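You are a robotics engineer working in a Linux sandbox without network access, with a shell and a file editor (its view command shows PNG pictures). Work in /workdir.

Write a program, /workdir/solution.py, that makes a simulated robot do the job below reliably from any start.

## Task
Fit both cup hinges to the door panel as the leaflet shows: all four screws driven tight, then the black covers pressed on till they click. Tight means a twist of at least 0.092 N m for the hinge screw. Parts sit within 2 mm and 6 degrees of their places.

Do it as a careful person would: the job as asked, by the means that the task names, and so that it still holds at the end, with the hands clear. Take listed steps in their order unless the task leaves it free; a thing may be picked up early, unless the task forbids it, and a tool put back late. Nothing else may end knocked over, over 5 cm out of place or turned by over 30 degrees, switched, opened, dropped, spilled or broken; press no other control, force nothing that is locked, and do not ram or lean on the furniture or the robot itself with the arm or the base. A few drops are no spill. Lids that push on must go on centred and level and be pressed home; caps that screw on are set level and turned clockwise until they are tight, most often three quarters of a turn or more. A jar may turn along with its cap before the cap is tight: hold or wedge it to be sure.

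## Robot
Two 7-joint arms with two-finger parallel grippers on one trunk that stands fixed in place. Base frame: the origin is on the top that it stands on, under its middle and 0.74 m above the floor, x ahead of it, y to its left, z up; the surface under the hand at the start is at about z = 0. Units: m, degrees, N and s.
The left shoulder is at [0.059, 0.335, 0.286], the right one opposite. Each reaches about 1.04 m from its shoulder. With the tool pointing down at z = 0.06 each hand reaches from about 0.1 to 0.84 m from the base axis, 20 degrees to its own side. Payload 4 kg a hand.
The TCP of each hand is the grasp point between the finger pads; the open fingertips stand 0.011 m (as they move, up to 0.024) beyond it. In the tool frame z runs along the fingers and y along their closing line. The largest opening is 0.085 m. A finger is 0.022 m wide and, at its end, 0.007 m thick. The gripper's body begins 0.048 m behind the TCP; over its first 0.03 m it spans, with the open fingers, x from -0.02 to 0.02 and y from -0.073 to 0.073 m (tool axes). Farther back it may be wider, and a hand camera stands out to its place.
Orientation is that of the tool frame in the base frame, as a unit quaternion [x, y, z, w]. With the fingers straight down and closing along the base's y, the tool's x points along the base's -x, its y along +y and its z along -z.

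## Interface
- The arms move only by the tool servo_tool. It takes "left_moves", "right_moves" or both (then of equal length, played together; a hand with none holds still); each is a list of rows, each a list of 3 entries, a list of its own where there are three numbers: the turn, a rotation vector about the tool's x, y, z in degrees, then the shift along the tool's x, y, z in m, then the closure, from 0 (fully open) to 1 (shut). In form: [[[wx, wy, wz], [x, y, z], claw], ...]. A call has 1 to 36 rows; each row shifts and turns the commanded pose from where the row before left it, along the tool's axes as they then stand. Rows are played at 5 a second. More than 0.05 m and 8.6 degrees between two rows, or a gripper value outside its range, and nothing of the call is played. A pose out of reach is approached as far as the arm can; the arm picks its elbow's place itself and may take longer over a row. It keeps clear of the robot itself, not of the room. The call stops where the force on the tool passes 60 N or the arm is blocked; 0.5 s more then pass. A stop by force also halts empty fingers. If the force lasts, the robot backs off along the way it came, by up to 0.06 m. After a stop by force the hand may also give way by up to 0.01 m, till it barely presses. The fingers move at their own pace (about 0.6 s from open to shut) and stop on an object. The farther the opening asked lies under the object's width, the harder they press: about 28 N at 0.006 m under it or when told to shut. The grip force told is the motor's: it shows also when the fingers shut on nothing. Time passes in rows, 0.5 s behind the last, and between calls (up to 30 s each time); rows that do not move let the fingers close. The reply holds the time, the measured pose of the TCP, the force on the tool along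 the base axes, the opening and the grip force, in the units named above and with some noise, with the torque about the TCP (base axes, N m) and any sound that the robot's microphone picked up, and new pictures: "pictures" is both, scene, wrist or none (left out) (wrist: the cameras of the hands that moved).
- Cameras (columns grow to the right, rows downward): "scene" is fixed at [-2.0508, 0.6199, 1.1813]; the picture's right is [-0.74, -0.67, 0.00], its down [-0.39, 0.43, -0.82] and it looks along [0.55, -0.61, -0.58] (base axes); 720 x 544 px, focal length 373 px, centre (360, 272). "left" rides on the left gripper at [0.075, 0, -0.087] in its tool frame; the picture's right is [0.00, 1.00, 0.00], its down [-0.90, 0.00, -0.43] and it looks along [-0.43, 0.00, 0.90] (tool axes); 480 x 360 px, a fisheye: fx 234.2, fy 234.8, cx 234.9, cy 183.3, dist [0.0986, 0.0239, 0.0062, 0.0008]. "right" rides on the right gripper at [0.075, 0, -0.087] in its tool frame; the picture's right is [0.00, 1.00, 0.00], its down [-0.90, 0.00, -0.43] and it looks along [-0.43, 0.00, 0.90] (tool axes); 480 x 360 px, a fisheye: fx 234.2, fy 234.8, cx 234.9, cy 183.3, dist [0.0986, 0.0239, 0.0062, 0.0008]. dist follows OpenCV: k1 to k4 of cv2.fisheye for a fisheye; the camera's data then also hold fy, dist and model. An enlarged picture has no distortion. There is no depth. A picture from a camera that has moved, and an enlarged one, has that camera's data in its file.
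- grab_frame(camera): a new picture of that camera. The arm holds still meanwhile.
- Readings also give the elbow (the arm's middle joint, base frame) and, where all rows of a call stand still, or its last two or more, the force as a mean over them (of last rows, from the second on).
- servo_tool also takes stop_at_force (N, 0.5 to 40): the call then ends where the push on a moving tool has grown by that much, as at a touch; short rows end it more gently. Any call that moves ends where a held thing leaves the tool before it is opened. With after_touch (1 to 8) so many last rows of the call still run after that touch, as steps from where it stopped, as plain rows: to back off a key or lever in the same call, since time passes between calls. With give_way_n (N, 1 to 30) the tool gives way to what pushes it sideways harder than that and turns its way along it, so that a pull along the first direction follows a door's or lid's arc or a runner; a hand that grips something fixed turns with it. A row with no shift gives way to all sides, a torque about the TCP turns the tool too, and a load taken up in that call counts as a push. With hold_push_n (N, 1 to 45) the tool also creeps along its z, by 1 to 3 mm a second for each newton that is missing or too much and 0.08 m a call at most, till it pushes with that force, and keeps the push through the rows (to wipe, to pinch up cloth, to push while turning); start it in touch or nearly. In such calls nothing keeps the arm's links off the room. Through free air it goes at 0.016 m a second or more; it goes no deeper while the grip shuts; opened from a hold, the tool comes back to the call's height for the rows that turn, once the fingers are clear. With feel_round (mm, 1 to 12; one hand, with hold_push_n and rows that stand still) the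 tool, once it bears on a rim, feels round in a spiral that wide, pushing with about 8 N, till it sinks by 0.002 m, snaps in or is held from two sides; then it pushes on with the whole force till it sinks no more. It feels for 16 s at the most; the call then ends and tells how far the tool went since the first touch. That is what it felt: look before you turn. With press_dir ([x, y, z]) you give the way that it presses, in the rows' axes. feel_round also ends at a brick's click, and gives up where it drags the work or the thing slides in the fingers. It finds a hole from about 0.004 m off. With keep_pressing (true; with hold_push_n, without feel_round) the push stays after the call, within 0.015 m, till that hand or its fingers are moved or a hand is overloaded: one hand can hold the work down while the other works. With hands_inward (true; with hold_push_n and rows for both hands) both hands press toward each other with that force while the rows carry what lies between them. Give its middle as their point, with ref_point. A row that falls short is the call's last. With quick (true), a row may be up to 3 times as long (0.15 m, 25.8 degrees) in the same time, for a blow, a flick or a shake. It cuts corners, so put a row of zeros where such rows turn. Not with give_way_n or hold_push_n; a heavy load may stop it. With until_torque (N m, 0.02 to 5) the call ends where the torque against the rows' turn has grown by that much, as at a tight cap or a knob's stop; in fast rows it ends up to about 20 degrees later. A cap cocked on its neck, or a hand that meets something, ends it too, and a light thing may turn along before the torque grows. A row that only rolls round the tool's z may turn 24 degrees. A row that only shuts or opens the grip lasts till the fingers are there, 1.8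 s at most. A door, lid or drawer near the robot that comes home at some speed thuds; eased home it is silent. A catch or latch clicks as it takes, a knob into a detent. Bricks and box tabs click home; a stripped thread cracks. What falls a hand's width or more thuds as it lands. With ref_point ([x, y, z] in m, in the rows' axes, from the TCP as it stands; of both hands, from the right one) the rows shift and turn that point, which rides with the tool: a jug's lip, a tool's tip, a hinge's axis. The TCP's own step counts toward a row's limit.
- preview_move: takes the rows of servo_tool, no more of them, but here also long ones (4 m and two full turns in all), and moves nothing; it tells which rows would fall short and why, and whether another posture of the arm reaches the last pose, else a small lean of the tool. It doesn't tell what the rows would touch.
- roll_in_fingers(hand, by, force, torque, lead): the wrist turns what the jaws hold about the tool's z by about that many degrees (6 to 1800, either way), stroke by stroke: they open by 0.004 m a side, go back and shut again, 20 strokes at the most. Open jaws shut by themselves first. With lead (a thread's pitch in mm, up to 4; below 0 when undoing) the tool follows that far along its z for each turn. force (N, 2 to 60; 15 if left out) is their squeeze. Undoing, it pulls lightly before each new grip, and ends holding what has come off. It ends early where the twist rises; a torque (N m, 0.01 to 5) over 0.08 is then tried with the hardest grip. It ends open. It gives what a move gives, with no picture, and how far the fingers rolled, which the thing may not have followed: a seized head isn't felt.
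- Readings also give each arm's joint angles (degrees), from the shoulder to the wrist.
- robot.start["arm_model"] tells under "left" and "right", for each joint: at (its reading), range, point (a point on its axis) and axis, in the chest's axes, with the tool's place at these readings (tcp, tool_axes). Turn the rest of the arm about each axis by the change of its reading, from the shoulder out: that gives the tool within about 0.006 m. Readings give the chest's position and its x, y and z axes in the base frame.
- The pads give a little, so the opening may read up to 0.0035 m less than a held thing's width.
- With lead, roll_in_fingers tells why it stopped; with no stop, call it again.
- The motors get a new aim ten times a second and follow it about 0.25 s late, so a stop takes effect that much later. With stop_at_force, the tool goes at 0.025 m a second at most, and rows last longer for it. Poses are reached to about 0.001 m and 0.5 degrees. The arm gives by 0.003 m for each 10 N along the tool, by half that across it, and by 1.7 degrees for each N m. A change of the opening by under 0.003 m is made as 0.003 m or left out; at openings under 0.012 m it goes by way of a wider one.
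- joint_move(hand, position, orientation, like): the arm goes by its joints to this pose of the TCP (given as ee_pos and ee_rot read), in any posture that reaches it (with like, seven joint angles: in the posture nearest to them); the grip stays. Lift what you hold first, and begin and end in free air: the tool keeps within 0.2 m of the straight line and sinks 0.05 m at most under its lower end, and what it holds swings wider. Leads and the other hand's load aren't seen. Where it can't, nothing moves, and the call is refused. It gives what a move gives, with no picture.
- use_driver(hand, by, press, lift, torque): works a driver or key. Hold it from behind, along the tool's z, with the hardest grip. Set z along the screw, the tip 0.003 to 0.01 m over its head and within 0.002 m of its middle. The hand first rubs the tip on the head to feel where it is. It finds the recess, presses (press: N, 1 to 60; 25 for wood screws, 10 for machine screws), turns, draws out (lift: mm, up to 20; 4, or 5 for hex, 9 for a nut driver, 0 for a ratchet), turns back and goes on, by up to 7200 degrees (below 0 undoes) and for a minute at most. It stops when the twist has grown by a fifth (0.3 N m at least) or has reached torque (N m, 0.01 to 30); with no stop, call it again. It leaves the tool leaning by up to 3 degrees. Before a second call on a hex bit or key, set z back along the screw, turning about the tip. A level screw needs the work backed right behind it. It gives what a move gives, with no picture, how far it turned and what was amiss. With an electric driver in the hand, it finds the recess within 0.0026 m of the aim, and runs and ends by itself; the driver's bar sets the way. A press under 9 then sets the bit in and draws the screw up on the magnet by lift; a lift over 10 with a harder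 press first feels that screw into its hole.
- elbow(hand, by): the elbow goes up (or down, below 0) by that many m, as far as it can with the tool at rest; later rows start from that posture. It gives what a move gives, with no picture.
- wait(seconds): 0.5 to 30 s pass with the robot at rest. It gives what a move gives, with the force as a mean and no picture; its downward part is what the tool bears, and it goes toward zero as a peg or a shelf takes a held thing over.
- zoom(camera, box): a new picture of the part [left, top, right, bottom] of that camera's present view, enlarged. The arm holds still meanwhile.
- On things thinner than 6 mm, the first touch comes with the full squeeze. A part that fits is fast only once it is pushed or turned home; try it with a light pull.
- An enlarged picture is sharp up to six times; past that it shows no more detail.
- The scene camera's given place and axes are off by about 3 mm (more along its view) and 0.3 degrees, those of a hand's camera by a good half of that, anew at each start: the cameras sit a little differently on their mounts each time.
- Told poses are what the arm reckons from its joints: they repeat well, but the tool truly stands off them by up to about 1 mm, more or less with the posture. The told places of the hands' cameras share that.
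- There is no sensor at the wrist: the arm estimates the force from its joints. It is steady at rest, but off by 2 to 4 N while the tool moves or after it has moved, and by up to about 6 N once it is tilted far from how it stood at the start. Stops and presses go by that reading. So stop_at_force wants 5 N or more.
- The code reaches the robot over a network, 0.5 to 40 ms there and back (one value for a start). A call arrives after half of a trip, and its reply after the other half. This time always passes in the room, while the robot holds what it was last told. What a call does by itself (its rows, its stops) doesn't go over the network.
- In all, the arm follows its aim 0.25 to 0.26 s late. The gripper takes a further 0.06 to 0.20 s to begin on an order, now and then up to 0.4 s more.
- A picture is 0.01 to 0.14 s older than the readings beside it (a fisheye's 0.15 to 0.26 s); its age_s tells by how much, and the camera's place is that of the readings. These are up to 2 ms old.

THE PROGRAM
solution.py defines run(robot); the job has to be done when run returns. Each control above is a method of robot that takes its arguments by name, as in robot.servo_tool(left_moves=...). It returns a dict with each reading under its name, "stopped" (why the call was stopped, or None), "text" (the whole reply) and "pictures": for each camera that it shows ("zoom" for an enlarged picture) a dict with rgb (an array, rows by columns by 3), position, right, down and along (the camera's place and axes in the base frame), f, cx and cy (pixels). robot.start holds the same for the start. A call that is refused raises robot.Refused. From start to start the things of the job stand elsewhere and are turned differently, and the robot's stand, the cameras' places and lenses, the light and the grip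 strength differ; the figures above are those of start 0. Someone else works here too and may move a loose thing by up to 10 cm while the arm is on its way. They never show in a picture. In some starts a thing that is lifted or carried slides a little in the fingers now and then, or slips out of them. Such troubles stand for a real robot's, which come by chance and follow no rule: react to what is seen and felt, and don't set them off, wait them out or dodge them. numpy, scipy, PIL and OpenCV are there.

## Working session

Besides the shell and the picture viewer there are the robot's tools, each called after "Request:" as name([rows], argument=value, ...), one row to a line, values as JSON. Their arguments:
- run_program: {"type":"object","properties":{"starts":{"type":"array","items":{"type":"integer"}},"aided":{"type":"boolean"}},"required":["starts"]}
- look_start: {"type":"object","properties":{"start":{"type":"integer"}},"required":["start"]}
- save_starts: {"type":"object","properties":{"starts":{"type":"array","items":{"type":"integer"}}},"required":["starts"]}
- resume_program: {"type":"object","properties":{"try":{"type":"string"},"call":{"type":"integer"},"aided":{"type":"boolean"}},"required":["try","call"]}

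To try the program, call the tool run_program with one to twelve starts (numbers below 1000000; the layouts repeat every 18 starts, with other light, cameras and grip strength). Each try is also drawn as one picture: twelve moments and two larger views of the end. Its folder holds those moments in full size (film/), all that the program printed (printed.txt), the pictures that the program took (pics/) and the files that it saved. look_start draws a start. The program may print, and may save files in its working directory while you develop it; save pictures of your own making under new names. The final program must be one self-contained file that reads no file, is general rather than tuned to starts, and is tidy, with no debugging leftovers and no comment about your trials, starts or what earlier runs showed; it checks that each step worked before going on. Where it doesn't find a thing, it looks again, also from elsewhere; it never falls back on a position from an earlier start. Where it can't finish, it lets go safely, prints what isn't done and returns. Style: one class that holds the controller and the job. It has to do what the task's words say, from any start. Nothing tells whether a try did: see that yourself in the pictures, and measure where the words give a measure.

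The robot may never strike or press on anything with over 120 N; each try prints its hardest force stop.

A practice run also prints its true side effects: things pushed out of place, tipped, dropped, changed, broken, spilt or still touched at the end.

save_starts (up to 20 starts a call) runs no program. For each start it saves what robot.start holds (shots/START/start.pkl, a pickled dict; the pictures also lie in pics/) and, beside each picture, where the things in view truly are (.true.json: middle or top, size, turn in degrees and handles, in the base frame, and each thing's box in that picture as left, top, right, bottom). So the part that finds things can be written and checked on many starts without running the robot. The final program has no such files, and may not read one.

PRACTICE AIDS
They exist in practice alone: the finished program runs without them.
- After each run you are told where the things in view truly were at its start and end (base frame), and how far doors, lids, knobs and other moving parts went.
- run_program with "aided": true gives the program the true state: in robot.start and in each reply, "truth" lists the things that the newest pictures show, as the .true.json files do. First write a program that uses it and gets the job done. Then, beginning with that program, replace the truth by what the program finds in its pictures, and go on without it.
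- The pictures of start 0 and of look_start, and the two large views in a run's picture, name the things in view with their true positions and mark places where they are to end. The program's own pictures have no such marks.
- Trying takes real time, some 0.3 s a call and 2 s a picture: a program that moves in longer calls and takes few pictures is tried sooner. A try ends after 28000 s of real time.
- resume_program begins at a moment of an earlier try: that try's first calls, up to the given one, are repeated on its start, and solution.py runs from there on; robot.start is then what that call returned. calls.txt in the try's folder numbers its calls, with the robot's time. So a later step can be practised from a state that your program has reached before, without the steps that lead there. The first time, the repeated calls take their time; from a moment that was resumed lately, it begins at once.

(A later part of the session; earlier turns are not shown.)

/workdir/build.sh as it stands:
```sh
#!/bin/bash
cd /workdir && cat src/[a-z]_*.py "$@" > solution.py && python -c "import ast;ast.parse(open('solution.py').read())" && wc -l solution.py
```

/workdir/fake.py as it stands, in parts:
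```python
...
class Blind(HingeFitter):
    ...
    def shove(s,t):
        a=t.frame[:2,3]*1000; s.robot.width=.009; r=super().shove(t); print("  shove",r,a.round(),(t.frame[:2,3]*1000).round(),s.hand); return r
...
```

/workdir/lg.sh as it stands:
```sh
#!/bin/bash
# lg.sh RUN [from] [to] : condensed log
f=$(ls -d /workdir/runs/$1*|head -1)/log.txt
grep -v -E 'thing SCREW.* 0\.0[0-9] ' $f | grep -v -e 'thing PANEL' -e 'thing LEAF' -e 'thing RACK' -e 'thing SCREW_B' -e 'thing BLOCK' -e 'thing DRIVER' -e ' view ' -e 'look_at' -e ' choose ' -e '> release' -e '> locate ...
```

Request:
resume_program(try="041_start132", call=380, aided=true)

```text
start 132: the program ran to its end; ended at 754 s after 105 calls; force stops 0; side effects: none; picture: runs/042_start132/film.png
truly, at the start (base frame, m): laminated door panel middle [0.355, 0.065, 0.009], turned -86.0 degrees; cup hinge middle [0.53, -0.207, 0.038], turned 61.0 degrees; cup hinge middle [0.427, -0.214, 0.038], turned -16.0 degrees; hinge screw middle [0.121, -0.012, 0.003], turned -81.0 degrees; hinge screw middle [0.11, 0.125, 0.003], turned 150.0 degrees; hinge screw middle [0.257, -0.143, 0.004], turned -20.0 degrees; hinge screw middle [0.371, -0.123, 0.003], turned 90.0 degrees; hinge cover middle [0.131, -0.156, 0.005], turned 28.0 degrees; hinge cover middle [0.34, -0.204, 0.005], turned 50.0 degrees; plywood drawer bottom middle [0.472, -0.37, 0.084], turned -90.0 degrees; electric cross screwdriver middle [0.43, 0.282, 0.159], turned 0.0 degrees; way bar (green end pushed in: it drives in; red: o middle [0.43, 0.277, 0.108], slid to 0.005 (shut -0.005, open 0.005); long divider middle [0.439, -0.37, 0.032], turned -90.0 degrees; door hinges leaflet middle [0.626, 0.071, 0.133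], turned -89.0 degrees; long divider middle [0.403, -0.37, 0.032], turned -90.0 degrees; short divider middle [0.367, -0.37, 0.032], turned -90.0 degrees
truly, at the end (base frame, m): laminated door panel middle [0.355, 0.064, 0.009], turned -86.0 degrees; cup hinge middle [0.428, 0.155, 0.044], turned -86.0 degrees; cup hinge middle [0.44, -0.015, 0.044], turned -86.0 degrees; hinge screw middle [0.415, 0.176, 0.025], turned -130.0 degrees; hinge screw middle [0.431, -0.038, 0.026], turned 176.0 degrees; hinge screw middle [0.418, 0.131, 0.025], turned -12.0 degrees; hinge screw middle [0.427, 0.007, 0.026], turned 174.0 degrees; hinge cover middle [0.131, -0.156, 0.005], turned 28.0 degrees; hinge cover middle [0.34, -0.204, 0.005], turned 50.0 degrees; oak drawer front middle [0.239, -0.615, 0.031], turned -90.0 degrees; left drawer side middle [0.381, -0.78, 0.031], turned -92.0 degrees; short divider middle [0.295, -0.37, 0.032], turned -90.0 degrees; short divider middle [0.331, -0.37, 0.032], turned -90.0 degrees; short divider middle [0.367, -0.37, 0.032], turned -90.0 degrees; plywood drawer bottom middle [0.472, -0.37, 0.084], turned -90.0 degrees; electric cross screwdriver middle [0.43, 0.282, 0.159], turned 0.0 degrees
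truly, parts that move: way bar (green end pushed in: it drives in; red: o slides from -5 (shut) to 5 (open) mm: 5 at the start, 5 to 5 on the way, 5 at the end; electric cross screwdriver shaft turns from 0 (shut) to 360 (open) degrees: -0 at the start, -0 to -0 on the way, -0 at the end
sim 754.0 real 499 calls [103, 11]
```

```bash
cd /workdir && ./lg.sh 042 | cut -c1-190 | head -70
```

```text
 583.9 c0 > stand_screw l the left screw of the left hinge
 589.5 c3 at l (288.2 -22.3 64.7|0 5) J [28, 44, -40, 106, 32, 45, 96]
 589.5 c4 fit v1 match SCREW (255.4 -22.4 4.4|-53.4 79.0 0.0) 0.26
 589.5 c4 fit v1 match joined (252.7 -21.2 14.4|-2.5 0.0 0.0) 0.12
 589.5 c4 fit v1 match joined (254.3 -21.7 2.1|179.6 0.0 -180.0) 0.13
 589.5 c4 glitter 0.325
 592.1 c5 >>> shove l 
 605.3 c10 at l (244.2 -20.2 55.2|20 0) J [56, 34, -9, 115, 9, 31, 89]
 610.1 c13 feel False (243.8 -20.1 25.8|20 -0) F [2.9, -0.4, -1.7] load None
 611.6 c14 shut to 0.0179 (243.8 -20.0 25.8|20 -0)
 621.6 c21 at l (262.4 -27.6 64.5|-0 5) J [45, 37, -18, 109, 10, 39, 113]
 621.6 c22 fit v2 match SCREW (232.1 -31.5 4.4|-54.5 79.0 0.0) 0.17
 621.6 c22 fit v2 match joined (223.6 -28.4 14.4|4.4 0.0 0.0) 0.10
 621.6 c22 fit v2 match joined (220.4 -21.7 2.1|178.7 0.0 180.0) 0.13
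 621.6 c22 glitter 0.318
 638.5 c27 at l (232.5 -31.3 55.4|125 -0) J [78, 35, 20, 115, -22, 34, 11]
 638.5 c28 fit v3 match SCREW (231.3 -32.2 4.4|-53.9 79.0 -0.0) 0.23
 638.5 c28 fit v3 match joined (235.4 -38.4 14.4|1.0 0.0 0.0) 0.09
 638.5 c28 fit v3 match joined (228.8 -28.3 2.1|167.3 0.0 180.0) 0.12
 638.5 c28 glitter 0.667
 642.8 c30 feel False (231.1 -32.2 27.9|126 0) F [1.9, 1.6, -0.3] load None
 645.4 c32 shut to 0.0087 (231.2 -32.2 24.3|126 -0)
 647.1 c33 hold True (0.1 0.0 19.8|-0.0 -79.0 180.0) off (-1.0 -0.0 0.3|0.0 0.0 0.0) open 0.0087 grip 36.7
 647.1 c33 >>> set_down l
 651.1 c37 at l (311.2 -31.2 71.3|150 -0) J [74, 38, 28, 107, -25, 42, -2]
 654.6 c39 feel False (311.6 -30.9 45.9|150 -0) F [2.1, 2.3, -1.0] load (311.7 -30.9 26.1|-29.5 79.1 0.4)
 655.7 c40 hover True (312.1 -30.8 45.7|150 0) F [1.9, 1.5, -0.7] load (312.3 -31.1 25.9|-32.1 78.5 -1.8)
 657.6 c41 feel False (312.4 -30.9 42.2|150 0) F [1.2, 1.1, 2.4] load (312.6 -31.2 22.4|-32.1 78.5 -1.8)
 669.2 c47 at l (351.8 -27.5 74.0|-0 17) J [31, 46, -20, 89, 3, 58, 132]
 669.2 c48 fit v4 match SCREW (312.3 -31.2 21.9|-31.1 79.0 0.0) 0.16
 669.2 c48 fit v4 match joined (310.6 -30.8 31.9|4.3 0.0 0.0) 0.14
 669.2 c48 fit v4 match joined (311.1 -30.9 19.6|175.1 0.0 180.0) 0.14
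 669.2 c48 glitter 0.475
 680.9 c52 at l (267.1 629.9 350.2|-125 -0) J [-31, 7, 29, 91, -3, 82, 5]
 691.8 c56 at r (323.8 -39.0 68.8|-31 62) J [2, 65, -24, 90, -25, 73, 144]
 693.1 c58 fit v5 match SCREW (312.1 -31.0 21.9|-29.1 79.0 -0.0) 0.21
 693.1 c58 fit v5 match joined (314.1 -32.9 31.9|3.2 0.0 0.0) 0.08
 693.1 c58 fit v5 match joined (313.3 -34.2 19.6|173.7 0.0 180.0) 0.10
 693.1 c58 glitter 0.431
 697.2 c60 feel False (325.8 -38.7 41.1|-29 62) F [-2.7, -0.5, 2.9] load None
 705.4 c67 shut to 0.0087 (325.6 -38.1 39.2|-29 62)
 707.1 c68 hold True (-8.1 0.0 21.8|180.0 -17.0 180.0) off (0.0 0.0 -0.2|0.0 0.0 0.0) open 0.0087 grip 36.7
 713.1 c72 at r (398.1 206.6 74.1|5 -17) J [65, 51, 1, 74, 20, 48, 107]
 713.1 c73 fit v6 best_guess SCREW (412.2 207.7 55.7|4.5 -0.3 -1.4) 0.30 from 
 713.1 c73 hold True (-8.1 -0.0 21.8|180.0 -17.0 178.5) off (0.0 -0.0 -0.2|0.0 0.0 -1.5) open 0.0087 grip 37.0
 713.1 c75 fit v8 best_guess joined (355.1 64.4 0.0|4.1 0.0 0.0) 0.45 from 
 713.1 c75 fit v8 refine joined (355.2 64.5 -0.3|4.1 0.0 0.0) 0.42
 713.1 c75 fit v8 refine joined (355.1 64.6 -0.1|4.0 0.0 0.0) 0.54
 717.8 c77 feel False (400.8 174.3 54.1|5 -17) F [-0.4, -1.9, 4.8] load (414.8 175.7 35.6|4.6 0.0 -0.5)
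 730.0 c88 hover True (402.2 174.9 54.6|5 -17) F [0.4, -3.1, 4.1] load (416.1 176.6 36.1|4.6 0.2 0.2)
 732.9 c89 * servo_tool stop: row 12 (right hand): (402.0 174.8 49.9|5 -17) F [1.5, -2.5, 4.6]
 734.0 c90 feel True (402.0 174.8 49.9|5 -17) F [1.5, -2.6, 4.4] load (415.9 176.5 31.4|4.6 0.2 0.2)
 738.7 c95 fit v10 best_guess joined (355.0 64.4 0.0|4.0 0.0 0.0) 0.39 from 
 738.7 c95 fit v10 refine joined (355.3 64.4 -0.4|4.1 0.0 0.0) 0.38
 738.7 c95 fit v10 refine joined (354.4 65.2 -0.1|3.5 0.0 0.0) 0.44
 738.7 c96 fit v11 best_guess SCREW (416.4 176.5 30.2|3.9 0.0 0.0) 0.31 from 
 738.7 c96 fit v11 best_guess BARE_HOLE (416.0 176.7 17.9|3.9 0.0 0.0) 0.17 from 
 738.7 c96 screw seat (0.8 -0.1 12.3|0.0 0.0 0.0)
 738.7 c96 > start_afresh r
 752.3 c101 at r (269.5 -629.7 350.6|125 0) J [-7, 10, 59, 92, -8, 83, 11]
 754.0 c103 * joint_move stop: (268.7 -629.1 350.0|125 0) F [0.3, -3.2, 2.4]
 754.0 c103 END real 499 cpu 29
```

```bash
cd /workdir && ./build.sh dev/log.py
```

```text
1908 solution.py
```

Request:
run_program(starts=[136,137,138,139,140,141,142,143,144,145,146,147], aided=true)

```text
start 136: the program ran to its end; ended at 1104 s after 674 calls; force stops 0; side effects: none; picture: runs/043_start136/film.png
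truly, at the start (base frame, m): laminated door panel middle [0.386, 0.063, 0.009], turned -84.0 degrees; cup hinge middle [0.4, -0.194, 0.038], turned -17.0 degrees; cup hinge middle [0.556, -0.211, 0.038], turned 119.0 degrees; hinge screw middle [0.293, -0.193, 0.003], turned -23.0 degrees; hinge screw middle [0.129, 0.133, 0.003], turned -103.0 degrees; hinge screw middle [0.203, -0.168, 0.003], turned 28.0 degrees; hinge screw middle [0.15, -0.045, 0.003], turned 135.0 degrees; hinge cover middle [0.218, -0.055, 0.005], turned -157.0 degrees; hinge cover middle [0.278, -0.18, 0.005], turned -113.0 degrees; electric cross screwdriver middle [0.43, 0.282, 0.159], turned 0.0 degrees; way bar (green end pushed in: it drives in; red: o middle [0.43, 0.277, 0.108], slid to 0.005 (shut -0.005, open 0.005); door hinges leaflet middle [0.622, 0.091, 0.133], turned -88.0 degrees; electric cross screwdriver shaft middle [0.43, 0.283, 0.055], turned to -0.0 degrees (shut 0.0, open 360.0); plywood drawer bottom middle [0.472, -0.37, 0.084], turned -90.0 degrees; tool block middle [0.43, 0.283, 0.035], turned 0.0 degrees; long divider middle [0.439, -0.37, 0.032], turned -90.0 degrees
truly, at the end (base frame, m): laminated door panel middle [0.388, 0.063, 0.009], turned -84.0 degrees; cup hinge middle [0.474, -0.013, 0.044], turned -83.0 degrees; cup hinge middle [0.455, 0.156, 0.044], turned -83.0 degrees; hinge screw middle [0.448, 0.133, 0.015], turned 74.0 degrees; hinge screw middle [0.443, 0.178, 0.015], turned 168.0 degrees; hinge cover middle [0.446, 0.155, 0.023], turned 97.0 degrees; hinge cover middle [0.465, -0.014, 0.023], turned -84.0 degrees; oak drawer front middle [0.239, -0.615, 0.031], turned -90.0 degrees; left drawer side middle [0.381, -0.78, 0.031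], turned -92.0 degrees; short divider middle [0.295, -0.37, 0.032], turned -90.0 degrees; short divider middle [0.331, -0.37, 0.032], turned -90.0 degrees; short divider middle [0.367, -0.37, 0.032], turned -90.0 degrees; plywood drawer bottom middle [0.472, -0.37, 0.084], turned -90.0 degrees; electric cross screwdriver middle [0.431, 0.281, 0.159], turned 0.0 degrees; long divider middle [0.403, -0.37, 0.032], turned -90.0 degrees; cross screwdriver middle [0.35, 0.363, 0.015], turned 0.0 degrees
truly, parts that move: way bar (green end pushed in: it drives in; red: o slides from -5 (shut) to 5 (open) mm: 5 at the start, 5 to 5 on the way, 5 at the end; electric cross screwdriver shaft turns from 0 (shut) to 360 (open) degrees: -0 at the start, -7525.9 to -0 on the way, -7525.9 at the end
Trying to fit the left hinge: the hinge did not go in.
sim 1103.7 real 1198 calls [674, 132]

start 137: the program ran to its end; ended at 1191 s after 707 calls; force stops 0; side effects: none; picture: runs/043_start137/film.png
truly, at the start (base frame, m): laminated door panel middle [0.348, 0.057, 0.009], turned -83.0 degrees; cup hinge middle [0.287, -0.184, 0.038], turned -146.0 degrees; cup hinge middle [0.467, -0.23, 0.038], turned -9.0 degrees; hinge screw middle [0.181, -0.205, 0.003], turned 165.0 degrees; hinge screw middle [0.167, -0.094, 0.003], turned 110.0 degrees; hinge screw middle [0.098, 0.051, 0.004], turned -8.0 degrees; hinge screw middle [0.396, -0.145, 0.003], turned -161.0 degrees; hinge cover middle [0.2, -0.079, 0.005], turned -92.0 degrees; hinge cover middle [0.119, -0.074, 0.005], turned -23.0 degrees; electric cross screwdriver middle [0.43, 0.282, 0.159], turned 0.0 degrees; way bar (green end pushed in: it drives in; red: o middle [0.43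, 0.277, 0.108], slid to 0.005 (shut -0.005, open 0.005); plywood drawer bottom middle [0.472, -0.37, 0.084], turned -90.0 degrees; door hinges leaflet middle [0.607, 0.153, 0.133], turned -88.0 degrees; electric cross screwdriver shaft middle [0.43, 0.283, 0.055], turned to -0.0 degrees (shut 0.0, open 360.0); long divider middle [0.439, -0.37, 0.032], turned -90.0 degrees; tool block middle [0.43, 0.283, 0.035], turned 0.0 degrees
truly, at the end (base frame, m): laminated door panel middle [0.347, 0.057, 0.009], turned -83.0 degrees; cup hinge middle [0.434, -0.018, 0.044], turned -82.0 degrees; cup hinge middle [0.413, 0.151, 0.044], turned -83.0 degrees; hinge screw middle [0.401, 0.172, 0.015], turned 136.0 degrees; hinge screw middle [0.406, 0.127, 0.015], turned 171.0 degrees; hinge cover middle [0.425, -0.019, 0.023], turned -82.0 degrees; hinge cover middle [0.404, 0.15, 0.023], turned -83.0 degrees; oak drawer front middle [0.239, -0.615, 0.031], turned -90.0 degrees; left drawer side middle [0.381, -0.78, 0.031], turned -92.0 degrees; short divider middle [0.295, -0.37, 0.032], turned -90.0 degrees; short divider middle [0.331, -0.37, 0.032], turned -90.0 degrees; short divider middle [0.367, -0.37, 0.032], turned -90.0 degrees; plywood drawer bottom middle [0.469, -0.37, 0.083], turned -90.0 degrees; electric cross screwdriver middle [0.431, 0.284, 0.159], turned -1.0 degrees; long divider middle [0.403, -0.37, 0.032], turned -90.0 degrees; cross screwdriver middle [0.35, 0.363, 0.015], turned 0.0 degrees
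truly, parts that move: way bar (green end pushed in: it drives in; red: o slides from -5 (shut) to 5 (open) mm: 5 at the start, 5 to 5 on the way, 5 at the end; electric cross screwdriver shaft turns from 0 (shut) to 360 (open) degrees: -0 at the start, -7558.1 to -0 on the way, -7558.1 at the end
Trying to fit the right hinge: the fingers did not get hold of the hinge.
Trying to fit the left hinge: the hinge slipped out of the fingers.
Trying to fit the left hinge: the fingers did not get hold of the hinge.
Trying to set the right screw of the left hinge: the screw slipped out of the fingers.
Trying to set the left screw of the left hinge: no way to bring the screw was found.
Trying to set the left screw of the left hinge: no way to bring the screw was found.
Trying to set the left screw of the left hinge: no way to bring the screw was found.
Trying to set the left screw of the left hinge: no way to bring the screw was found.
sim 1190.9 real 1296 calls [707, 141]

start 138: the program ran to its end; ended at 1150 s after 700 calls; force stops 0; side effects: none; picture: runs/043_start138/film.png
truly, at the start (base frame, m): laminated door panel middle [0.344, 0.069, 0.009], turned -91.0 degrees; cup hinge middle [0.478, -0.229, 0.038], turned 0.0 degrees; cup hinge middle [0.316, -0.223, 0.038], turned 77.0 degrees; hinge screw middle [0.282, -0.132, 0.004], turned 156.0 degrees; hinge screw middle [0.096, 0.115, 0.003], turned 41.0 degrees; hinge screw middle [0.232, -0.234, 0.003], turned 47.0 degrees; hinge screw middle [0.162, -0.123, 0.003], turned -87.0 degrees; hinge cover middle [0.213, -0.162, 0.005], turned 88.0 degrees; hinge cover middle [0.409, -0.159, 0.005], turned 148.0 degrees; plywood drawer bottom middle [0.472, -0.37, 0.084], turned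 -90.0 degrees; long divider middle [0.439, -0.37, 0.032], turned -90.0 degrees; electric cross screwdriver middle [0.43, 0.282, 0.159], turned 0.0 degrees; long divider middle [0.403, -0.37, 0.032], turned -90.0 degrees; short divider middle [0.367, -0.37, 0.032], turned -90.0 degrees; divider rack middle [0.385, -0.37, 0.013], turned -90.0 degrees; short divider middle [0.331, -0.37, 0.032], turned -90.0 degrees
truly, at the end (base frame, m): laminated door panel middle [0.343, 0.068, 0.009], turned -92.0 degrees; cup hinge middle [0.418, -0.02, 0.044], turned -91.0 degrees; cup hinge middle [0.423, 0.15, 0.044], turned -91.0 degrees; hinge screw middle [0.409, 0.003, 0.015], turned 124.0 degrees; hinge screw middle [0.414, 0.173, 0.015], turned 160.0 degrees; hinge screw middle [0.408, -0.042, 0.015], turned 157.0 degrees; hinge screw middle [0.413, 0.128, 0.015], turned 129.0 degrees; hinge cover middle [0.409, -0.019, 0.023], turned 89.0 degrees; hinge cover middle [0.414, 0.15, 0.023], turned 89.0 degrees; oak drawer front middle [0.239, -0.615, 0.031], turned -90.0 degrees; left drawer side middle [0.381, -0.78, 0.031], turned -92.0 degrees; short divider middle [0.295, -0.37, 0.032], turned -90.0 degrees; short divider middle [0.331, -0.37, 0.032], turned -90.0 degrees; short divider middle [0.367, -0.37, 0.032], turned -90.0 degrees; plywood drawer bottom middle [0.472, -0.37, 0.084], turned -90.0 degrees; long divider middle [0.403, -0.37, 0.032], turned -90.0 degrees
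truly, parts that move: way bar (green end pushed in: it drives in; red: o slides from -5 (shut) to 5 (open) mm: 5 at the start, 5 to 5 on the way, 5 at the end; electric cross screwdriver shaft turns from 0 (shut) to 360 (open) degrees: -0 at the start, -7645.8 to -0 on the way, -7645.8 at the end
Trying to fit the right hinge: the hinge did not go in.
Trying to set the left screw of the left hinge: the screw did not go in.
sim 1149.6 real 1204 calls [700, 127]

start 139: the program ran to its end; ended at 1430 s after 861 calls; force stops 0; side effects: none; picture: runs/043_start139/film.png
truly, at the start (base frame, m): laminated door panel middle [0.371, 0.142, 0.009], turned -94.0 degrees; cup hinge middle [0.189, 0.039, 0.038], turned 120.0 degrees; cup hinge middle [0.57, -0.125, 0.038], turned -34.0 degrees; hinge screw middle [0.196, -0.03, 0.003], turned 111.0 degrees; hinge screw middle [0.124, 0.057, 0.014], turned -91.0 degrees; hinge screw middle [0.216, -0.092, 0.003], turned 155.0 degrees; hinge screw middle [0.139, 0.177, 0.003], turned 175.0 degrees; hinge cover middle [0.121, 0.04, 0.005], turned -109.0 degrees; hinge cover middle [0.241, -0.167, 0.005], turned 19.0 degrees; electric cross screwdriver middle [0.43, 0.382, 0.159], turned 0.0 degrees; way bar (green end pushed in: it drives in; red: o middle [0.43, 0.377, 0.108], slid to 0.005 (shut -0.005, open 0.005); plywood drawer bottom middle [0.472, -0.27, 0.084], turned -90.0 degrees; electric cross screwdriver shaft middle [0.43, 0.383, 0.055], turned to -0.0 degrees (shut 0.0, open 360.0); long divider middle [0.439, -0.27, 0.032], turned -90.0 degrees; long divider middle [0.403, -0.27, 0.032], turned -90.0 degrees; short divider middle [0.367, -0.27, 0.032], turned -90.0 degrees
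truly, at the end (base frame, m): laminated door panel middle [0.37, 0.142, 0.009], turned -93.0 degrees; cup hinge middle [0.443, 0.053, 0.044], turned -92.0 degrees; cup hinge middle [0.452, 0.223, 0.044], turned -94.0 degrees; hinge screw middle [0.444, 0.246, 0.015], turned -175.0 degrees; hinge screw middle [0.441, 0.201, 0.015], turned -174.0 degrees; hinge cover middle [0.443, 0.223, 0.023], turned -94.0 degrees; hinge cover middle [0.433, 0.053, 0.023], turned -92.0 degrees; oak drawer front middle [0.239, -0.515, 0.031], turned -90.0 degrees; left drawer side middle [0.381, -0.68, 0.031], turned -92.0 degrees; electric cross screwdriver middle [0.431, 0.382, 0.159], turned 0.0 degrees; cross screwdriver middle [0.35, 0.463, 0.015], turned 0.0 degrees; tool block middle [0.429, 0.383, 0.035], turned 0.0 degrees
truly, parts that move: way bar (green end pushed in: it drives in; red: o slides from -5 (shut) to 5 (open) mm: 5 at the start, 5 to 5 on the way, 5 at the end; electric cross screwdriver shaft turns from 0 (shut) to 360 (open) degrees: -0 at the start, -7498.5 to -0 on the way, -7498.4 at the end
Trying to set the left screw of the right hinge: the screw did not go in.
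Trying to set the left screw of the right hinge: the screw did not go in.
Trying to set the left screw of the right hinge: the screw did not go in.
Trying to set the left screw of the right hinge: the screw did not go in.
Trying to set the left screw of the right hinge: the screw did not go in.
Trying to set the left screw of the left hinge: the screw did not go in.
Trying to set the left screw of the left hinge: the screw did not go in.
sim 1430.0 real 1445 calls [861, 157]

start 140: the program ran to its end; ended at 989 s after 603 calls; force stops 0; side effects: none; picture: runs/043_start140/film.png
truly, at the start (base frame, m): laminated door panel middle [0.359, 0.072, 0.009], turned -87.0 degrees; cup hinge middle [0.242, -0.222, 0.038], turned -76.0 degrees; cup hinge middle [0.565, -0.22, 0.038], turned -43.0 degrees; hinge screw middle [0.128, -0.064, 0.003], turned 142.0 degrees; hinge screw middle [0.138, 0.05, 0.003], turned 154.0 degrees; hinge screw middle [0.182, -0.051, 0.003], turned -169.0 degrees; hinge screw middle [0.216, 0.146, 0.004], turned -12.0 degrees; hinge cover middle [0.255, -0.115, 0.005], turned 5.0 degrees; hinge cover middle [0.386, -0.17, 0.005], turned -175.0 degrees; electric cross screwdriver middle [0.43, 0.282, 0.159], turned 0.0 degrees; way bar (green end pushed in: it drives in; red: o middle [0.43, 0.277, 0.108], slid to 0.005 (shut -0.005, open 0.005); plywood drawer bottom middle [0.472, -0.37, 0.084], turned -90.0 degrees; door hinges leaflet middle [0.6, 0.122, 0.133], turned -89.0 degrees; electric cross screwdriver shaft middle [0.43, 0.283, 0.055], turned to -0.0 degrees (shut 0.0, open 360.0); tool block middle [0.43, 0.283, 0.035], turned 0.0 degrees; long divider middle [0.439, -0.37, 0.032], turned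 -90.0 degrees
truly, at the end (base frame, m): laminated door panel middle [0.358, 0.072, 0.009], turned -87.0 degrees; cup hinge middle [0.431, 0.161, 0.044], turned -86.0 degrees; cup hinge middle [0.44, -0.009, 0.044], turned -87.0 degrees; hinge screw middle [0.42, 0.183, 0.015], turned 133.0 degrees; hinge screw middle [0.423, 0.138, 0.015], turned 43.0 degrees; hinge cover middle [0.431, -0.009, 0.023], turned -87.0 degrees; hinge cover middle [0.422, 0.16, 0.023], turned 93.0 degrees; oak drawer front middle [0.239, -0.615, 0.031], turned -90.0 degrees; left drawer side middle [0.381, -0.78, 0.031], turned -92.0 degrees; short divider middle [0.295, -0.37, 0.032], turned -90.0 degrees; short divider middle [0.331, -0.37, 0.032], turned -90.0 degrees; short divider middle [0.367, -0.37, 0.032], turned -90.0 degrees; electric cross screwdriver middle [0.431, 0.283, 0.159], turned -1.0 degrees; plywood drawer bottom middle [0.472, -0.37, 0.084], turned -90.0 degrees; long divider middle [0.403, -0.37, 0.032], turned -90.0 degrees; cross screwdriver middle [0.35, 0.363, 0.015], turned 0.0 degrees
truly, parts that move: way bar (green end pushed in: it drives in; red: o slides from -5 (shut) to 5 (open) mm: 5 at the start, 5 to 5 on the way, 5 at the end; electric cross screwdriver shaft turns from 0 (shut) to 360 (open) degrees: -0 at the start, -7558.8 to -0 on the way, -7558.8 at the end
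Trying to set the left screw of the right hinge: the screw did not go in.
sim 989.4 real 1059 calls [603, 127]

start 141: the program ran to its end; ended at 1068 s after 639 calls; force stops 0; side effects: none; picture: runs/043_start141/film.png
truly, at the start (base frame, m): laminated door panel middle [0.335, 0.107, 0.009], turned -86.0 degrees; cup hinge middle [0.505, -0.15, 0.038], turned 161.0 degrees; cup hinge middle [0.24, -0.099, 0.038], turned 1.0 degrees; hinge screw middle [0.19, 0.337, 0.003], turned -23.0 degrees; hinge screw middle [0.187, -0.116, 0.003], turned 95.0 degrees; hinge screw middle [0.115, -0.079, 0.003], turned 162.0 degrees; hinge screw middle [0.113, -0.112, 0.003], turned 68.0 degrees; hinge cover middle [0.073, 0.068, 0.005], turned -107.0 degrees; hinge cover middle [0.141, -0.018, 0.005], turned -1.0 degrees; plywood drawer bottom middle [0.422, -0.32, 0.084], turned -90.0 degrees; door hinges leaflet middle [0.576, 0.11, 0.133], turned -89.0 degrees; electric cross screwdriver middle [0.38, 0.332, 0.159], turned 0.0 degrees; long divider middle [0.389, -0.32, 0.032], turned -90.0 degrees; long divider middle [0.353, -0.32, 0.032], turned -90.0 degrees; way bar (green end pushed in: it drives in; red: o middle [0.38, 0.327, 0.108], slid to 0.005 (shut -0.005, open 0.005); short divider middle [0.317, -0.32, 0.032], turned -90.0 degrees
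truly, at the end (base frame, m): laminated door panel middle [0.334, 0.109, 0.009], turned -85.0 degrees; cup hinge middle [0.404, 0.2, 0.044], turned -85.0 degrees; cup hinge middle [0.418, 0.03, 0.044], turned -85.0 degrees; hinge screw middle [0.393, 0.221, 0.015], turned 135.0 degrees; hinge screw middle [0.397, 0.176, 0.015], turned 164.0 degrees; hinge cover middle [0.409, 0.029, 0.023], turned -84.0 degrees; hinge cover middle [0.395, 0.199, 0.023], turned -86.0 degrees; oak drawer front middle [0.189, -0.565, 0.031], turned -90.0 degrees; left drawer side middle [0.331, -0.73, 0.031], turned -92.0 degrees; electric cross screwdriver middle [0.381, 0.332, 0.159], turned 0.0 degrees; cross screwdriver middle [0.3, 0.413, 0.015], turned 0.0 degrees; dovetailed drawer leaflet middle [0.589, -0.64, 0.133], turned -90.0 degrees; plywood drawer bottom middle [0.422, -0.32, 0.084], turned -90.0 degrees; short divider middle [0.281, -0.32, 0.032], turned -90.0 degrees; short divider middle [0.245, -0.32, 0.032], turned -90.0 degrees; short divider middle [0.317, -0.32, 0.032], turned -90.0 degrees
truly, parts that move: way bar (green end pushed in: it drives in; red: o slides from -5 (shut) to 5 (open) mm: 5 at the start, 5 to 5 on the way, 5 at the end; electric cross screwdriver shaft turns from 0 (shut) to 360 (open) degrees: -0 at the start, -7466.7 to -0 on the way, -7466.7 at the end
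sim 1067.9 real 1129 calls [639, 121]

start 142: the program ran to its end; ended at 1217 s after 728 calls; force stops 0; side effects: none; picture: runs/043_start142/film.png
truly, at the start (base frame, m): laminated door panel middle [0.363, 0.071, 0.009], turned -88.0 degrees; cup hinge middle [0.166, -0.131, 0.038], turned -156.0 degrees; cup hinge middle [0.445, -0.14, 0.038], turned -95.0 degrees; hinge screw middle [0.143, 0.235, 0.003], turned 94.0 degrees; hinge screw middle [0.138, 0.133, 0.004], turned 68.0 degrees; hinge screw middle [0.293, -0.133, 0.004], turned 47.0 degrees; hinge screw middle [0.323, -0.244, 0.004], turned -87.0 degrees; hinge cover middle [0.354, -0.174, 0.005], turned -88.0 degrees; hinge cover middle [0.07, 0.1, 0.005], turned -93.0 degrees; electric cross screwdriver middle [0.43, 0.282, 0.159], turned 0.0 degrees; way bar (green end pushed in: it drives in; red: o middle [0.43, 0.277, 0.108], slid to 0.005 (shut -0.005, open 0.005); electric cross screwdriver shaft middle [0.43, 0.283, 0.055], turned to -0.0 degrees (shut 0.0, open 360.0); plywood drawer bottom middle [0.472, -0.37, 0.084], turned -90.0 degrees; tool block middle [0.43, 0.283, 0.035], turned 0.0 degrees; long divider middle [0.439, -0.37, 0.032], turned -90.0 degrees; long divider middle [0.403, -0.37, 0.032], turned -90.0 degrees
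truly, at the end (base frame, m): laminated door panel middle [0.362, 0.07, 0.009], turned -89.0 degrees; cup hinge middle [0.437, 0.157, 0.044], turned -88.0 degrees; cup hinge middle [0.442, -0.013, 0.044], turned -88.0 degrees; hinge screw middle [0.427, 0.179, 0.015], turned -19.0 degrees; hinge screw middle [0.429, 0.134, 0.015], turned 131.0 degrees; hinge screw middle [0.433, -0.036, 0.015], turned 133.0 degrees; hinge screw middle [0.432, 0.009, 0.015], turned 119.0 degrees; hinge cover middle [0.433, -0.013, 0.023], turned -88.0 degrees; hinge cover middle [0.428, 0.157, 0.023], turned -89.0 degrees; oak drawer front middle [0.239, -0.615, 0.031], turned -90.0 degrees; left drawer side middle [0.381, -0.78, 0.031], turned -92.0 degrees; short divider middle [0.295, -0.37, 0.032], turned -90.0 degrees; short divider middle [0.331, -0.37, 0.032], turned -90.0 degrees; short divider middle [0.367, -0.37, 0.032], turned -90.0 degrees; electric cross screwdriver middle [0.432, 0.285, 0.159], turned -1.0 degrees; plywood drawer bottom middle [0.472, -0.37, 0.084], turned -90.0 degrees
truly, parts that move: way bar (green end pushed in: it drives in; red: o slides from -5 (shut) to 5 (open) mm: 5 at the start, 5 to 5 on the way, 5 at the end; electric cross screwdriver shaft turns from 0 (shut) to 360 (open) degrees: -0 at the start, -7527.9 to -0 on the way, -7527.9 at the end
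Trying to set the right screw of the right hinge: the screw slipped out of the fingers.
Trying to set the right screw of the right hinge: the screw slipped out of the fingers.
Trying to set the right screw of the right hinge: the screw slipped out of the fingers.
Trying to press the cover on the left hinge: the cover slipped out of the fingers.
sim 1217.3 real 1332 calls [728, 158]

start 143: the program ran to its end; ended at 992 s after 601 calls; force stops 0; side effects: none; picture: runs/043_start143/film.png
truly, at the start (base frame, m): laminated door panel middle [0.355, 0.065, 0.009], turned -90.0 degrees; cup hinge middle [0.344, -0.209, 0.038], turned -94.0 degrees; cup hinge middle [0.409, -0.146, 0.038], turned 61.0 degrees; hinge screw middle [0.142, 0.149, 0.003], turned -104.0 degrees; hinge screw middle [0.218, -0.084, 0.003], turned -170.0 degrees; hinge screw middle [0.232, 0.191, 0.003], turned -26.0 degrees; hinge screw middle [0.171, -0.096, 0.003], turned 145.0 degrees; hinge cover middle [0.289, -0.15, 0.005], turned -1.0 degrees; hinge cover middle [0.096, -0.109, 0.005], turned -109.0 degrees; plywood drawer bottom middle [0.472, -0.37, 0.084], turned -90.0 degrees; door hinges leaflet middle [0.606, 0.122, 0.133], turned -91.0 degrees; long divider middle [0.439, -0.37, 0.032], turned -90.0 degrees; long divider middle [0.403, -0.37, 0.032], turned -90.0 degrees; electric cross screwdriver middle [0.43, 0.282, 0.159], turned 0.0 degrees; short divider middle [0.367, -0.37, 0.032], turned -90.0 degrees; short divider middle [0.331, -0.37, 0.032], turned -90.0 degrees
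truly, at the end (base frame, m): laminated door panel middle [0.355, 0.064, 0.009], turned -90.0 degrees; cup hinge middle [0.433, 0.149, 0.044], turned -89.0 degrees; cup hinge middle [0.432, -0.021, 0.044], turned -89.0 degrees; hinge screw middle [0.423, 0.171, 0.015], turned 131.0 degrees; hinge screw middle [0.423, 0.126, 0.015], turned 160.0 degrees; hinge cover middle [0.423, -0.021, 0.023], turned -89.0 degrees; hinge cover middle [0.424, 0.149, 0.023], turned -89.0 degrees; oak drawer front middle [0.239, -0.615, 0.031], turned -90.0 degrees; left drawer side middle [0.381, -0.78, 0.031], turned -92.0 degrees; short divider middle [0.295, -0.37, 0.032], turned -90.0 degrees; short divider middle [0.331, -0.37, 0.032], turned -90.0 degrees; short divider middle [0.367, -0.37, 0.032], turned -90.0 degrees; electric cross screwdriver middle [0.431, 0.283, 0.159], turned 0.0 degrees; plywood drawer bottom middle [0.472, -0.37, 0.084], turned -90.0 degrees; long divider middle [0.403, -0.37, 0.032], turned -90.0 degrees; cross screwdriver middle [0.35, 0.363, 0.015], turned 0.0 degrees
truly, parts that move: way bar (green end pushed in: it drives in; red: o slides from -5 (shut) to 5 (open) mm: 5 at the start, 5 to 5 on the way, 5 at the end; electric cross screwdriver shaft turns from 0 (shut) to 360 (open) degrees: -0 at the start, -7880.1 to -0 on the way, -7880.1 at the end
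sim 992.2 real 1064 calls [601, 119]

start 144: the program ran to its end; ended at 1065 s after 646 calls; force stops 0; side effects: none; picture: runs/043_start144/film.png
truly, at the start (base frame, m): laminated door panel middle [0.305, 0.115, 0.009], turned -90.0 degrees; cup hinge middle [0.303, -0.138, 0.038], turned 154.0 degrees; cup hinge middle [0.408, -0.087, 0.038], turned -86.0 degrees; hinge screw middle [0.079, 0.067, 0.004], turned -77.0 degrees; hinge screw middle [0.193, -0.195, 0.004], turned 51.0 degrees; hinge screw middle [0.107, -0.022, 0.003], turned 76.0 degrees; hinge screw middle [0.091, 0.038, 0.003], turned 84.0 degrees; hinge cover middle [0.098, -0.13, 0.005], turned 176.0 degrees; hinge cover middle [0.49, -0.203, 0.005], turned 146.0 degrees; door hinges leaflet middle [0.556, 0.133, 0.133], turned -92.0 degrees; plywood drawer bottom middle [0.422, -0.32, 0.084], turned -90.0 degrees; electric cross screwdriver middle [0.38, 0.332, 0.159], turned 0.0 degrees; long divider middle [0.389, -0.32, 0.032], turned -90.0 degrees; way bar (green end pushed in: it drives in; red: o middle [0.38, 0.327, 0.108], slid to 0.005 (shut -0.005, open 0.005); long divider middle [0.353, -0.32, 0.032], turned -90.0 degrees; short divider middle [0.317, -0.32, 0.032], turned -90.0 degrees
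truly, at the end (base frame, m): laminated door panel middle [0.302, 0.115, 0.009], turned -90.0 degrees; cup hinge middle [0.38, 0.2, 0.044], turned -90.0 degrees; cup hinge middle [0.38, 0.03, 0.044], turned -90.0 degrees; hinge screw middle [0.371, 0.222, 0.015], turned 159.0 degrees; hinge screw middle [0.371, 0.177, 0.015], turned 159.0 degrees; hinge cover middle [0.371, 0.2, 0.023], turned -90.0 degrees; hinge cover middle [0.37, 0.03, 0.023], turned -91.0 degrees; oak drawer front middle [0.189, -0.565, 0.031], turned -90.0 degrees; left drawer side middle [0.331, -0.73, 0.031], turned -92.0 degrees; electric cross screwdriver middle [0.381, 0.333, 0.159], turned 0.0 degrees; cross screwdriver middle [0.3, 0.413, 0.015], turned 0.0 degrees; dovetailed drawer leaflet middle [0.589, -0.64, 0.133], turned -90.0 degrees; plywood drawer bottom middle [0.422, -0.32, 0.084], turned -90.0 degrees; short divider middle [0.245, -0.32, 0.032], turned -90.0 degrees; short divider middle [0.281, -0.32, 0.032], turned -90.0 degrees; short divider middle [0.317, -0.32, 0.032], turned -90.0 degrees
truly, parts that move: way bar (green end pushed in: it drives in; red: o slides from -5 (shut) to 5 (open) mm: 5 at the start, 5 to 5 on the way, 5 at the end; electric cross screwdriver shaft turns from 0 (shut) to 360 (open) degrees: -0 at the start, -7638.6 to -0 on the way, -7638.6 at the end
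sim 1064.9 real 1153 calls [646, 122]

start 145: the program ran to its end; ended at 1149 s after 668 calls; force stops 0; side effects: none; picture: runs/043_start145/film.png
truly, at the start (base frame, m): laminated door panel middle [0.401, 0.049, 0.009], turned -91.0 degrees; cup hinge middle [0.108, 0.019, 0.038], turned -170.0 degrees; cup hinge middle [0.194, -0.11, 0.038], turned -120.0 degrees; hinge screw middle [0.171, 0.201, 0.004], turned -62.0 degrees; hinge screw middle [0.289, -0.13, 0.003], turned 123.0 degrees; hinge screw middle [0.268, 0.178, 0.003], turned -166.0 degrees; hinge screw middle [0.248, -0.134, 0.003], turned -145.0 degrees; hinge cover middle [0.375, -0.2, 0.005], turned 109.0 degrees; hinge cover middle [0.425, -0.199, 0.005], turned 88.0 degrees; door hinges leaflet middle [0.616, 0.047, 0.133], turned -90.0 degrees; plywood drawer bottom middle [0.472, -0.37, 0.084], turned -90.0 degrees; electric cross screwdriver middle [0.43, 0.282, 0.159], turned 0.0 degrees; long divider middle [0.439, -0.37, 0.032], turned -90.0 degrees; long divider middle [0.403, -0.37, 0.032], turned -90.0 degrees; short divider middle [0.367, -0.37, 0.032], turned -90.0 degrees; way bar (green end pushed in: it drives in; red: o middle [0.43, 0.277, 0.108], slid to 0.005 (shut -0.005, open 0.005)
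truly, at the end (base frame, m): laminated door panel middle [0.398, 0.049, 0.009], turned -91.0 degrees; cup hinge middle [0.478, 0.132, 0.044], turned -92.0 degrees; cup hinge middle [0.474, -0.037, 0.044], turned -91.0 degrees; hinge screw middle [0.468, 0.11, 0.015], turned -172.0 degrees; hinge screw middle [0.469, 0.155, 0.015], turned 127.0 degrees; hinge cover middle [0.469, 0.133, 0.023], turned 88.0 degrees; hinge cover middle [0.465, -0.037, 0.023], turned 89.0 degrees; oak drawer front middle [0.239, -0.615, 0.031], turned -90.0 degrees; left drawer side middle [0.381, -0.78, 0.031], turned -92.0 degrees; short divider middle [0.295, -0.37, 0.032], turned -90.0 degrees; short divider middle [0.331, -0.37, 0.032], turned -90.0 degrees; short divider middle [0.367, -0.37, 0.032], turned -90.0 degrees; electric cross screwdriver middle [0.432, 0.285, 0.159], turned 0.0 degrees; plywood drawer bottom middle [0.472, -0.37, 0.084], turned -90.0 degrees; long divider middle [0.403, -0.37, 0.032], turned -90.0 degrees; cross screwdriver middle [0.35, 0.363, 0.015], turned 0.0 degrees
truly, parts that move: way bar (green end pushed in: it drives in; red: o slides from -5 (shut) to 5 (open) mm: 5 at the start, 5 to 5 on the way, 5 at the end; electric cross screwdriver shaft turns from 0 (shut) to 360 (open) degrees: -0 at the start, -7704.1 to -0 on the way, -7704.1 at the end
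sim 1148.8 real 1258 calls [668, 123]

start 146: the program ran to its end; ended at 1098 s after 650 calls; force stops 0; side effects: none; picture: runs/043_start146/film.png
truly, at the start (base frame, m): laminated door panel middle [0.349, 0.068, 0.009], turned -89.0 degrees; cup hinge middle [0.419, -0.21, 0.038], turned -72.0 degrees; cup hinge middle [0.49, -0.057, 0.038], turned -88.0 degrees; hinge screw middle [0.122, -0.051, 0.003], turned 157.0 degrees; hinge screw middle [0.1, -0.017, 0.003], turned -173.0 degrees; hinge screw middle [0.143, -0.182, 0.003], turned -69.0 degrees; hinge screw middle [0.168, -0.076, 0.003], turned 155.0 degrees; hinge cover middle [0.273, -0.167, 0.005], turned 10.0 degrees; hinge cover middle [0.124, 0.087, 0.005], turned -120.0 degrees; electric cross screwdriver middle [0.43, 0.282, 0.159], turned 0.0 degrees; way bar (green end pushed in: it drives in; red: o middle [0.43, 0.277, 0.108], slid to 0.005 (shut -0.005, open 0.005); plywood drawer bottom middle [0.472, -0.37, 0.084], turned -90.0 degrees; electric cross screwdriver shaft middle [0.43, 0.283, 0.055], turned to -0.0 degrees (shut 0.0, open 360.0); door hinges leaflet middle [0.629, 0.065, 0.133], turned -90.0 degrees; tool block middle [0.43, 0.283, 0.035], turned 0.0 degrees; long divider middle [0.439, -0.37, 0.032], turned -90.0 degrees
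truly, at the end (base frame, m): laminated door panel middle [0.348, 0.066, 0.009], turned -89.0 degrees; cup hinge middle [0.425, 0.152, 0.044], turned -90.0 degrees; cup hinge middle [0.426, -0.018, 0.044], turned -89.0 degrees; hinge screw middle [0.417, -0.04, 0.015], turned 161.0 degrees; hinge screw middle [0.415, 0.175, 0.015], turned 130.0 degrees; hinge screw middle [0.415, 0.13, 0.015], turned 127.0 degrees; hinge screw middle [0.417, 0.005, 0.015], turned 162.0 degrees; hinge cover middle [0.417, -0.018, 0.023], turned -88.0 degrees; hinge cover middle [0.416, 0.152, 0.023], turned -91.0 degrees; oak drawer front middle [0.239, -0.615, 0.031], turned -90.0 degrees; left drawer side middle [0.381, -0.78, 0.031], turned -92.0 degrees; short divider middle [0.295, -0.37, 0.032], turned -90.0 degrees; short divider middle [0.331, -0.37, 0.032], turned -90.0 degrees; short divider middle [0.367, -0.37, 0.032], turned -90.0 degrees; plywood drawer bottom middle [0.472, -0.37, 0.084], turned -90.0 degrees; electric cross screwdriver middle [0.431, 0.283, 0.159], turned 0.0 degrees
truly, parts that move: way bar (green end pushed in: it drives in; red: o slides from -5 (shut) to 5 (open) mm: 5 at the start, 5 to 5 on the way, 5 at the end; electric cross screwdriver shaft turns from 0 (shut) to 360 (open) degrees: -0 at the start, -7467.5 to -0 on the way, -7467.5 at the end
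Trying to fit the left hinge: the hinge did not sit well in the fingers.
Trying to set the left screw of the left hinge: joint_move was refused: it found no way there; nothing moved.
Trying to set the left screw of the left hinge: joint_move was refused: it found no way there; nothing moved.
sim 1097.8 real 1133 calls [648, 122]

start 147: the program ran to its end; ended at 1174 s after 667 calls; force stops 0; side effects: none; picture: runs/043_start147/film.png
truly, at the start (base frame, m): laminated door panel middle [0.391, 0.069, 0.009], turned -99.0 degrees; cup hinge middle [0.209, -0.101, 0.038], turned 69.0 degrees; cup hinge middle [0.531, -0.186, 0.038], turned -11.0 degrees; hinge screw middle [0.253, -0.166, 0.003], turned 67.0 degrees; hinge screw middle [0.14, 0.162, 0.003], turned 138.0 degrees; hinge screw middle [0.131, 0.045, 0.004], turned -82.0 degrees; hinge screw middle [0.295, 0.269, 0.004], turned 50.0 degrees; hinge cover middle [0.082, 0.077, 0.005], turned -77.0 degrees; hinge cover middle [0.201, -0.223, 0.005], turned -124.0 degrees; electric cross screwdriver middle [0.43, 0.282, 0.159], turned 0.0 degrees; way bar (green end pushed in: it drives in; red: o middle [0.43, 0.277, 0.108], slid to 0.005 (shut -0.005, open 0.005); plywood drawer bottom middle [0.472, -0.37, 0.084], turned -90.0 degrees; electric cross screwdriver shaft middle [0.43, 0.283, 0.055], turned to -0.0 degrees (shut 0.0, open 360.0); tool block middle [0.43, 0.283, 0.035], turned 0.0 degrees; long divider middle [0.439, -0.37, 0.032], turned -90.0 degrees; long divider middle [0.403, -0.37, 0.032], turned -90.0 degrees
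truly, at the end (base frame, m): laminated door panel middle [0.392, 0.069, 0.009], turned -99.0 degrees; cup hinge middle [0.482, 0.14, 0.044], turned -100.0 degrees; cup hinge middle [0.455, -0.027, 0.044], turned -99.0 degrees; hinge screw middle [0.469, 0.12, 0.015], turned 150.0 degrees; hinge screw middle [0.476, 0.164, 0.015], turned 156.0 degrees; hinge cover middle [0.446, -0.026, 0.023], turned 81.0 degrees; hinge cover middle [0.473, 0.142, 0.023], turned -100.0 degrees; oak drawer front middle [0.239, -0.615, 0.031], turned -90.0 degrees; left drawer side middle [0.381, -0.78, 0.031], turned -92.0 degrees; short divider middle [0.295, -0.37, 0.032], turned -90.0 degrees; short divider middle [0.331, -0.37, 0.032], turned -90.0 degrees; short divider middle [0.367, -0.37, 0.032], turned -90.0 degrees; plywood drawer bottom middle [0.472, -0.37, 0.084], turned -90.0 degrees; electric cross screwdriver middle [0.432, 0.283, 0.159], turned 0.0 degrees; long divider middle [0.403, -0.37, 0.032], turned -90.0 degrees; cross screwdriver middle [0.35, 0.363, 0.015], turned 0.0 degrees
truly, parts that move: way bar (green end pushed in: it drives in; red: o slides from -5 (shut) to 5 (open) mm: 5 at the start, 5 to 5 on the way, 5 at the end; electric cross screwdriver shaft turns from 0 (shut) to 360 (open) degrees: -0 at the start, -7431.4 to -0 on the way, -7431.4 at the end
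sim 1174.1 real 1209 calls [667, 123]
```

```bash
cd /workdir
grep -n "TROUBLE" runs/043_start139/log.txt | cut -c1-120; W=200 ./lg.sh 043_start139 | grep -n "fit_hinge\|stand_screw" | head -20
```

```text
279: 378.2 c231  !! TROUBLE in insert : the screw did not go in
299: 394.9 c246  !! TROUBLE in insert : the screw did not go in
382: 501.8 c313  !! TROUBLE in insert : the screw did not go in
402: 520.9 c330  !! TROUBLE in insert : the screw did not go in
492: 627.4 c387  !! TROUBLE in insert : the screw did not go in
654: 840.1 c526  !! TROUBLE in insert : the screw did not go in
674: 863.5 c546  !! TROUBLE in insert : the screw did not go in
32: 55.0 c57 > fit_hinge l the right hinge
54: 128.8 c81 > fit_hinge l the left hinge
77: 175.5 c110 > stand_screw l the right screw of the right hinge
111: 258.0 c158 > stand_screw l the left screw of the right hinge
156: 378.2 c231 > stand_screw r the left screw of the right hinge
176: 425.7 c261 > stand_screw r the left screw of the right hinge
222: 501.8 c313 > stand_screw r the left screw of the right hinge
242: 551.6 c343 > stand_screw r the left screw of the right hinge
290: 627.4 c387 > stand_screw r the left screw of the right hinge
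307: 645.7 c405 > stand_screw r the right screw of the left hinge
339: 710.4 c446 > stand_screw l the left screw of the left hinge
383: 840.1 c526 > stand_screw r the left screw of the left hinge
403: 891.0 c560 > stand_screw r the left screw of the left hinge
```

```bash
cd /workdir && grep -n "TROUBLE" runs/043_start137/log.txt runs/043_start146/log.txt| cut -c1-150
```

```text
runs/043_start137/log.txt:81: 113.6 c68   !! TROUBLE in take : the fingers did not get hold of the hinge
runs/043_start137/log.txt:134: 188.2 c110  !! TROUBLE in take : the hinge slipped out of the fingers
runs/043_start137/log.txt:173: 247.1 c132  !! TROUBLE in take : the fingers did not get hold of the hinge
runs/043_start137/log.txt:384: 471.8 c290  !! TROUBLE in travel : the screw slipped out of the fingers
runs/043_start137/log.txt:526: 629.3 c388  !! TROUBLE in bring : no way to bring the screw was found
runs/043_start137/log.txt:532: 629.3 c388  !! TROUBLE in bring : no way to bring the screw was found
runs/043_start137/log.txt:538: 629.3 c388  !! TROUBLE in bring : no way to bring the screw was found
runs/043_start137/log.txt:544: 629.3 c388  !! TROUBLE in bring : no way to bring the screw was found
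runs/043_start146/log.txt:141: 176.4 c110  !! TROUBLE in fit_hinge : the hinge did not sit well in the fingers
runs/043_start146/log.txt:443: 580.3 c359  !! TROUBLE in park : joint_move was refused: it found no way there; nothing moved
runs/043_start146/log.txt:452: 583.4 c362  !! TROUBLE in park : joint_move was refused: it found no way there; nothing moved
```

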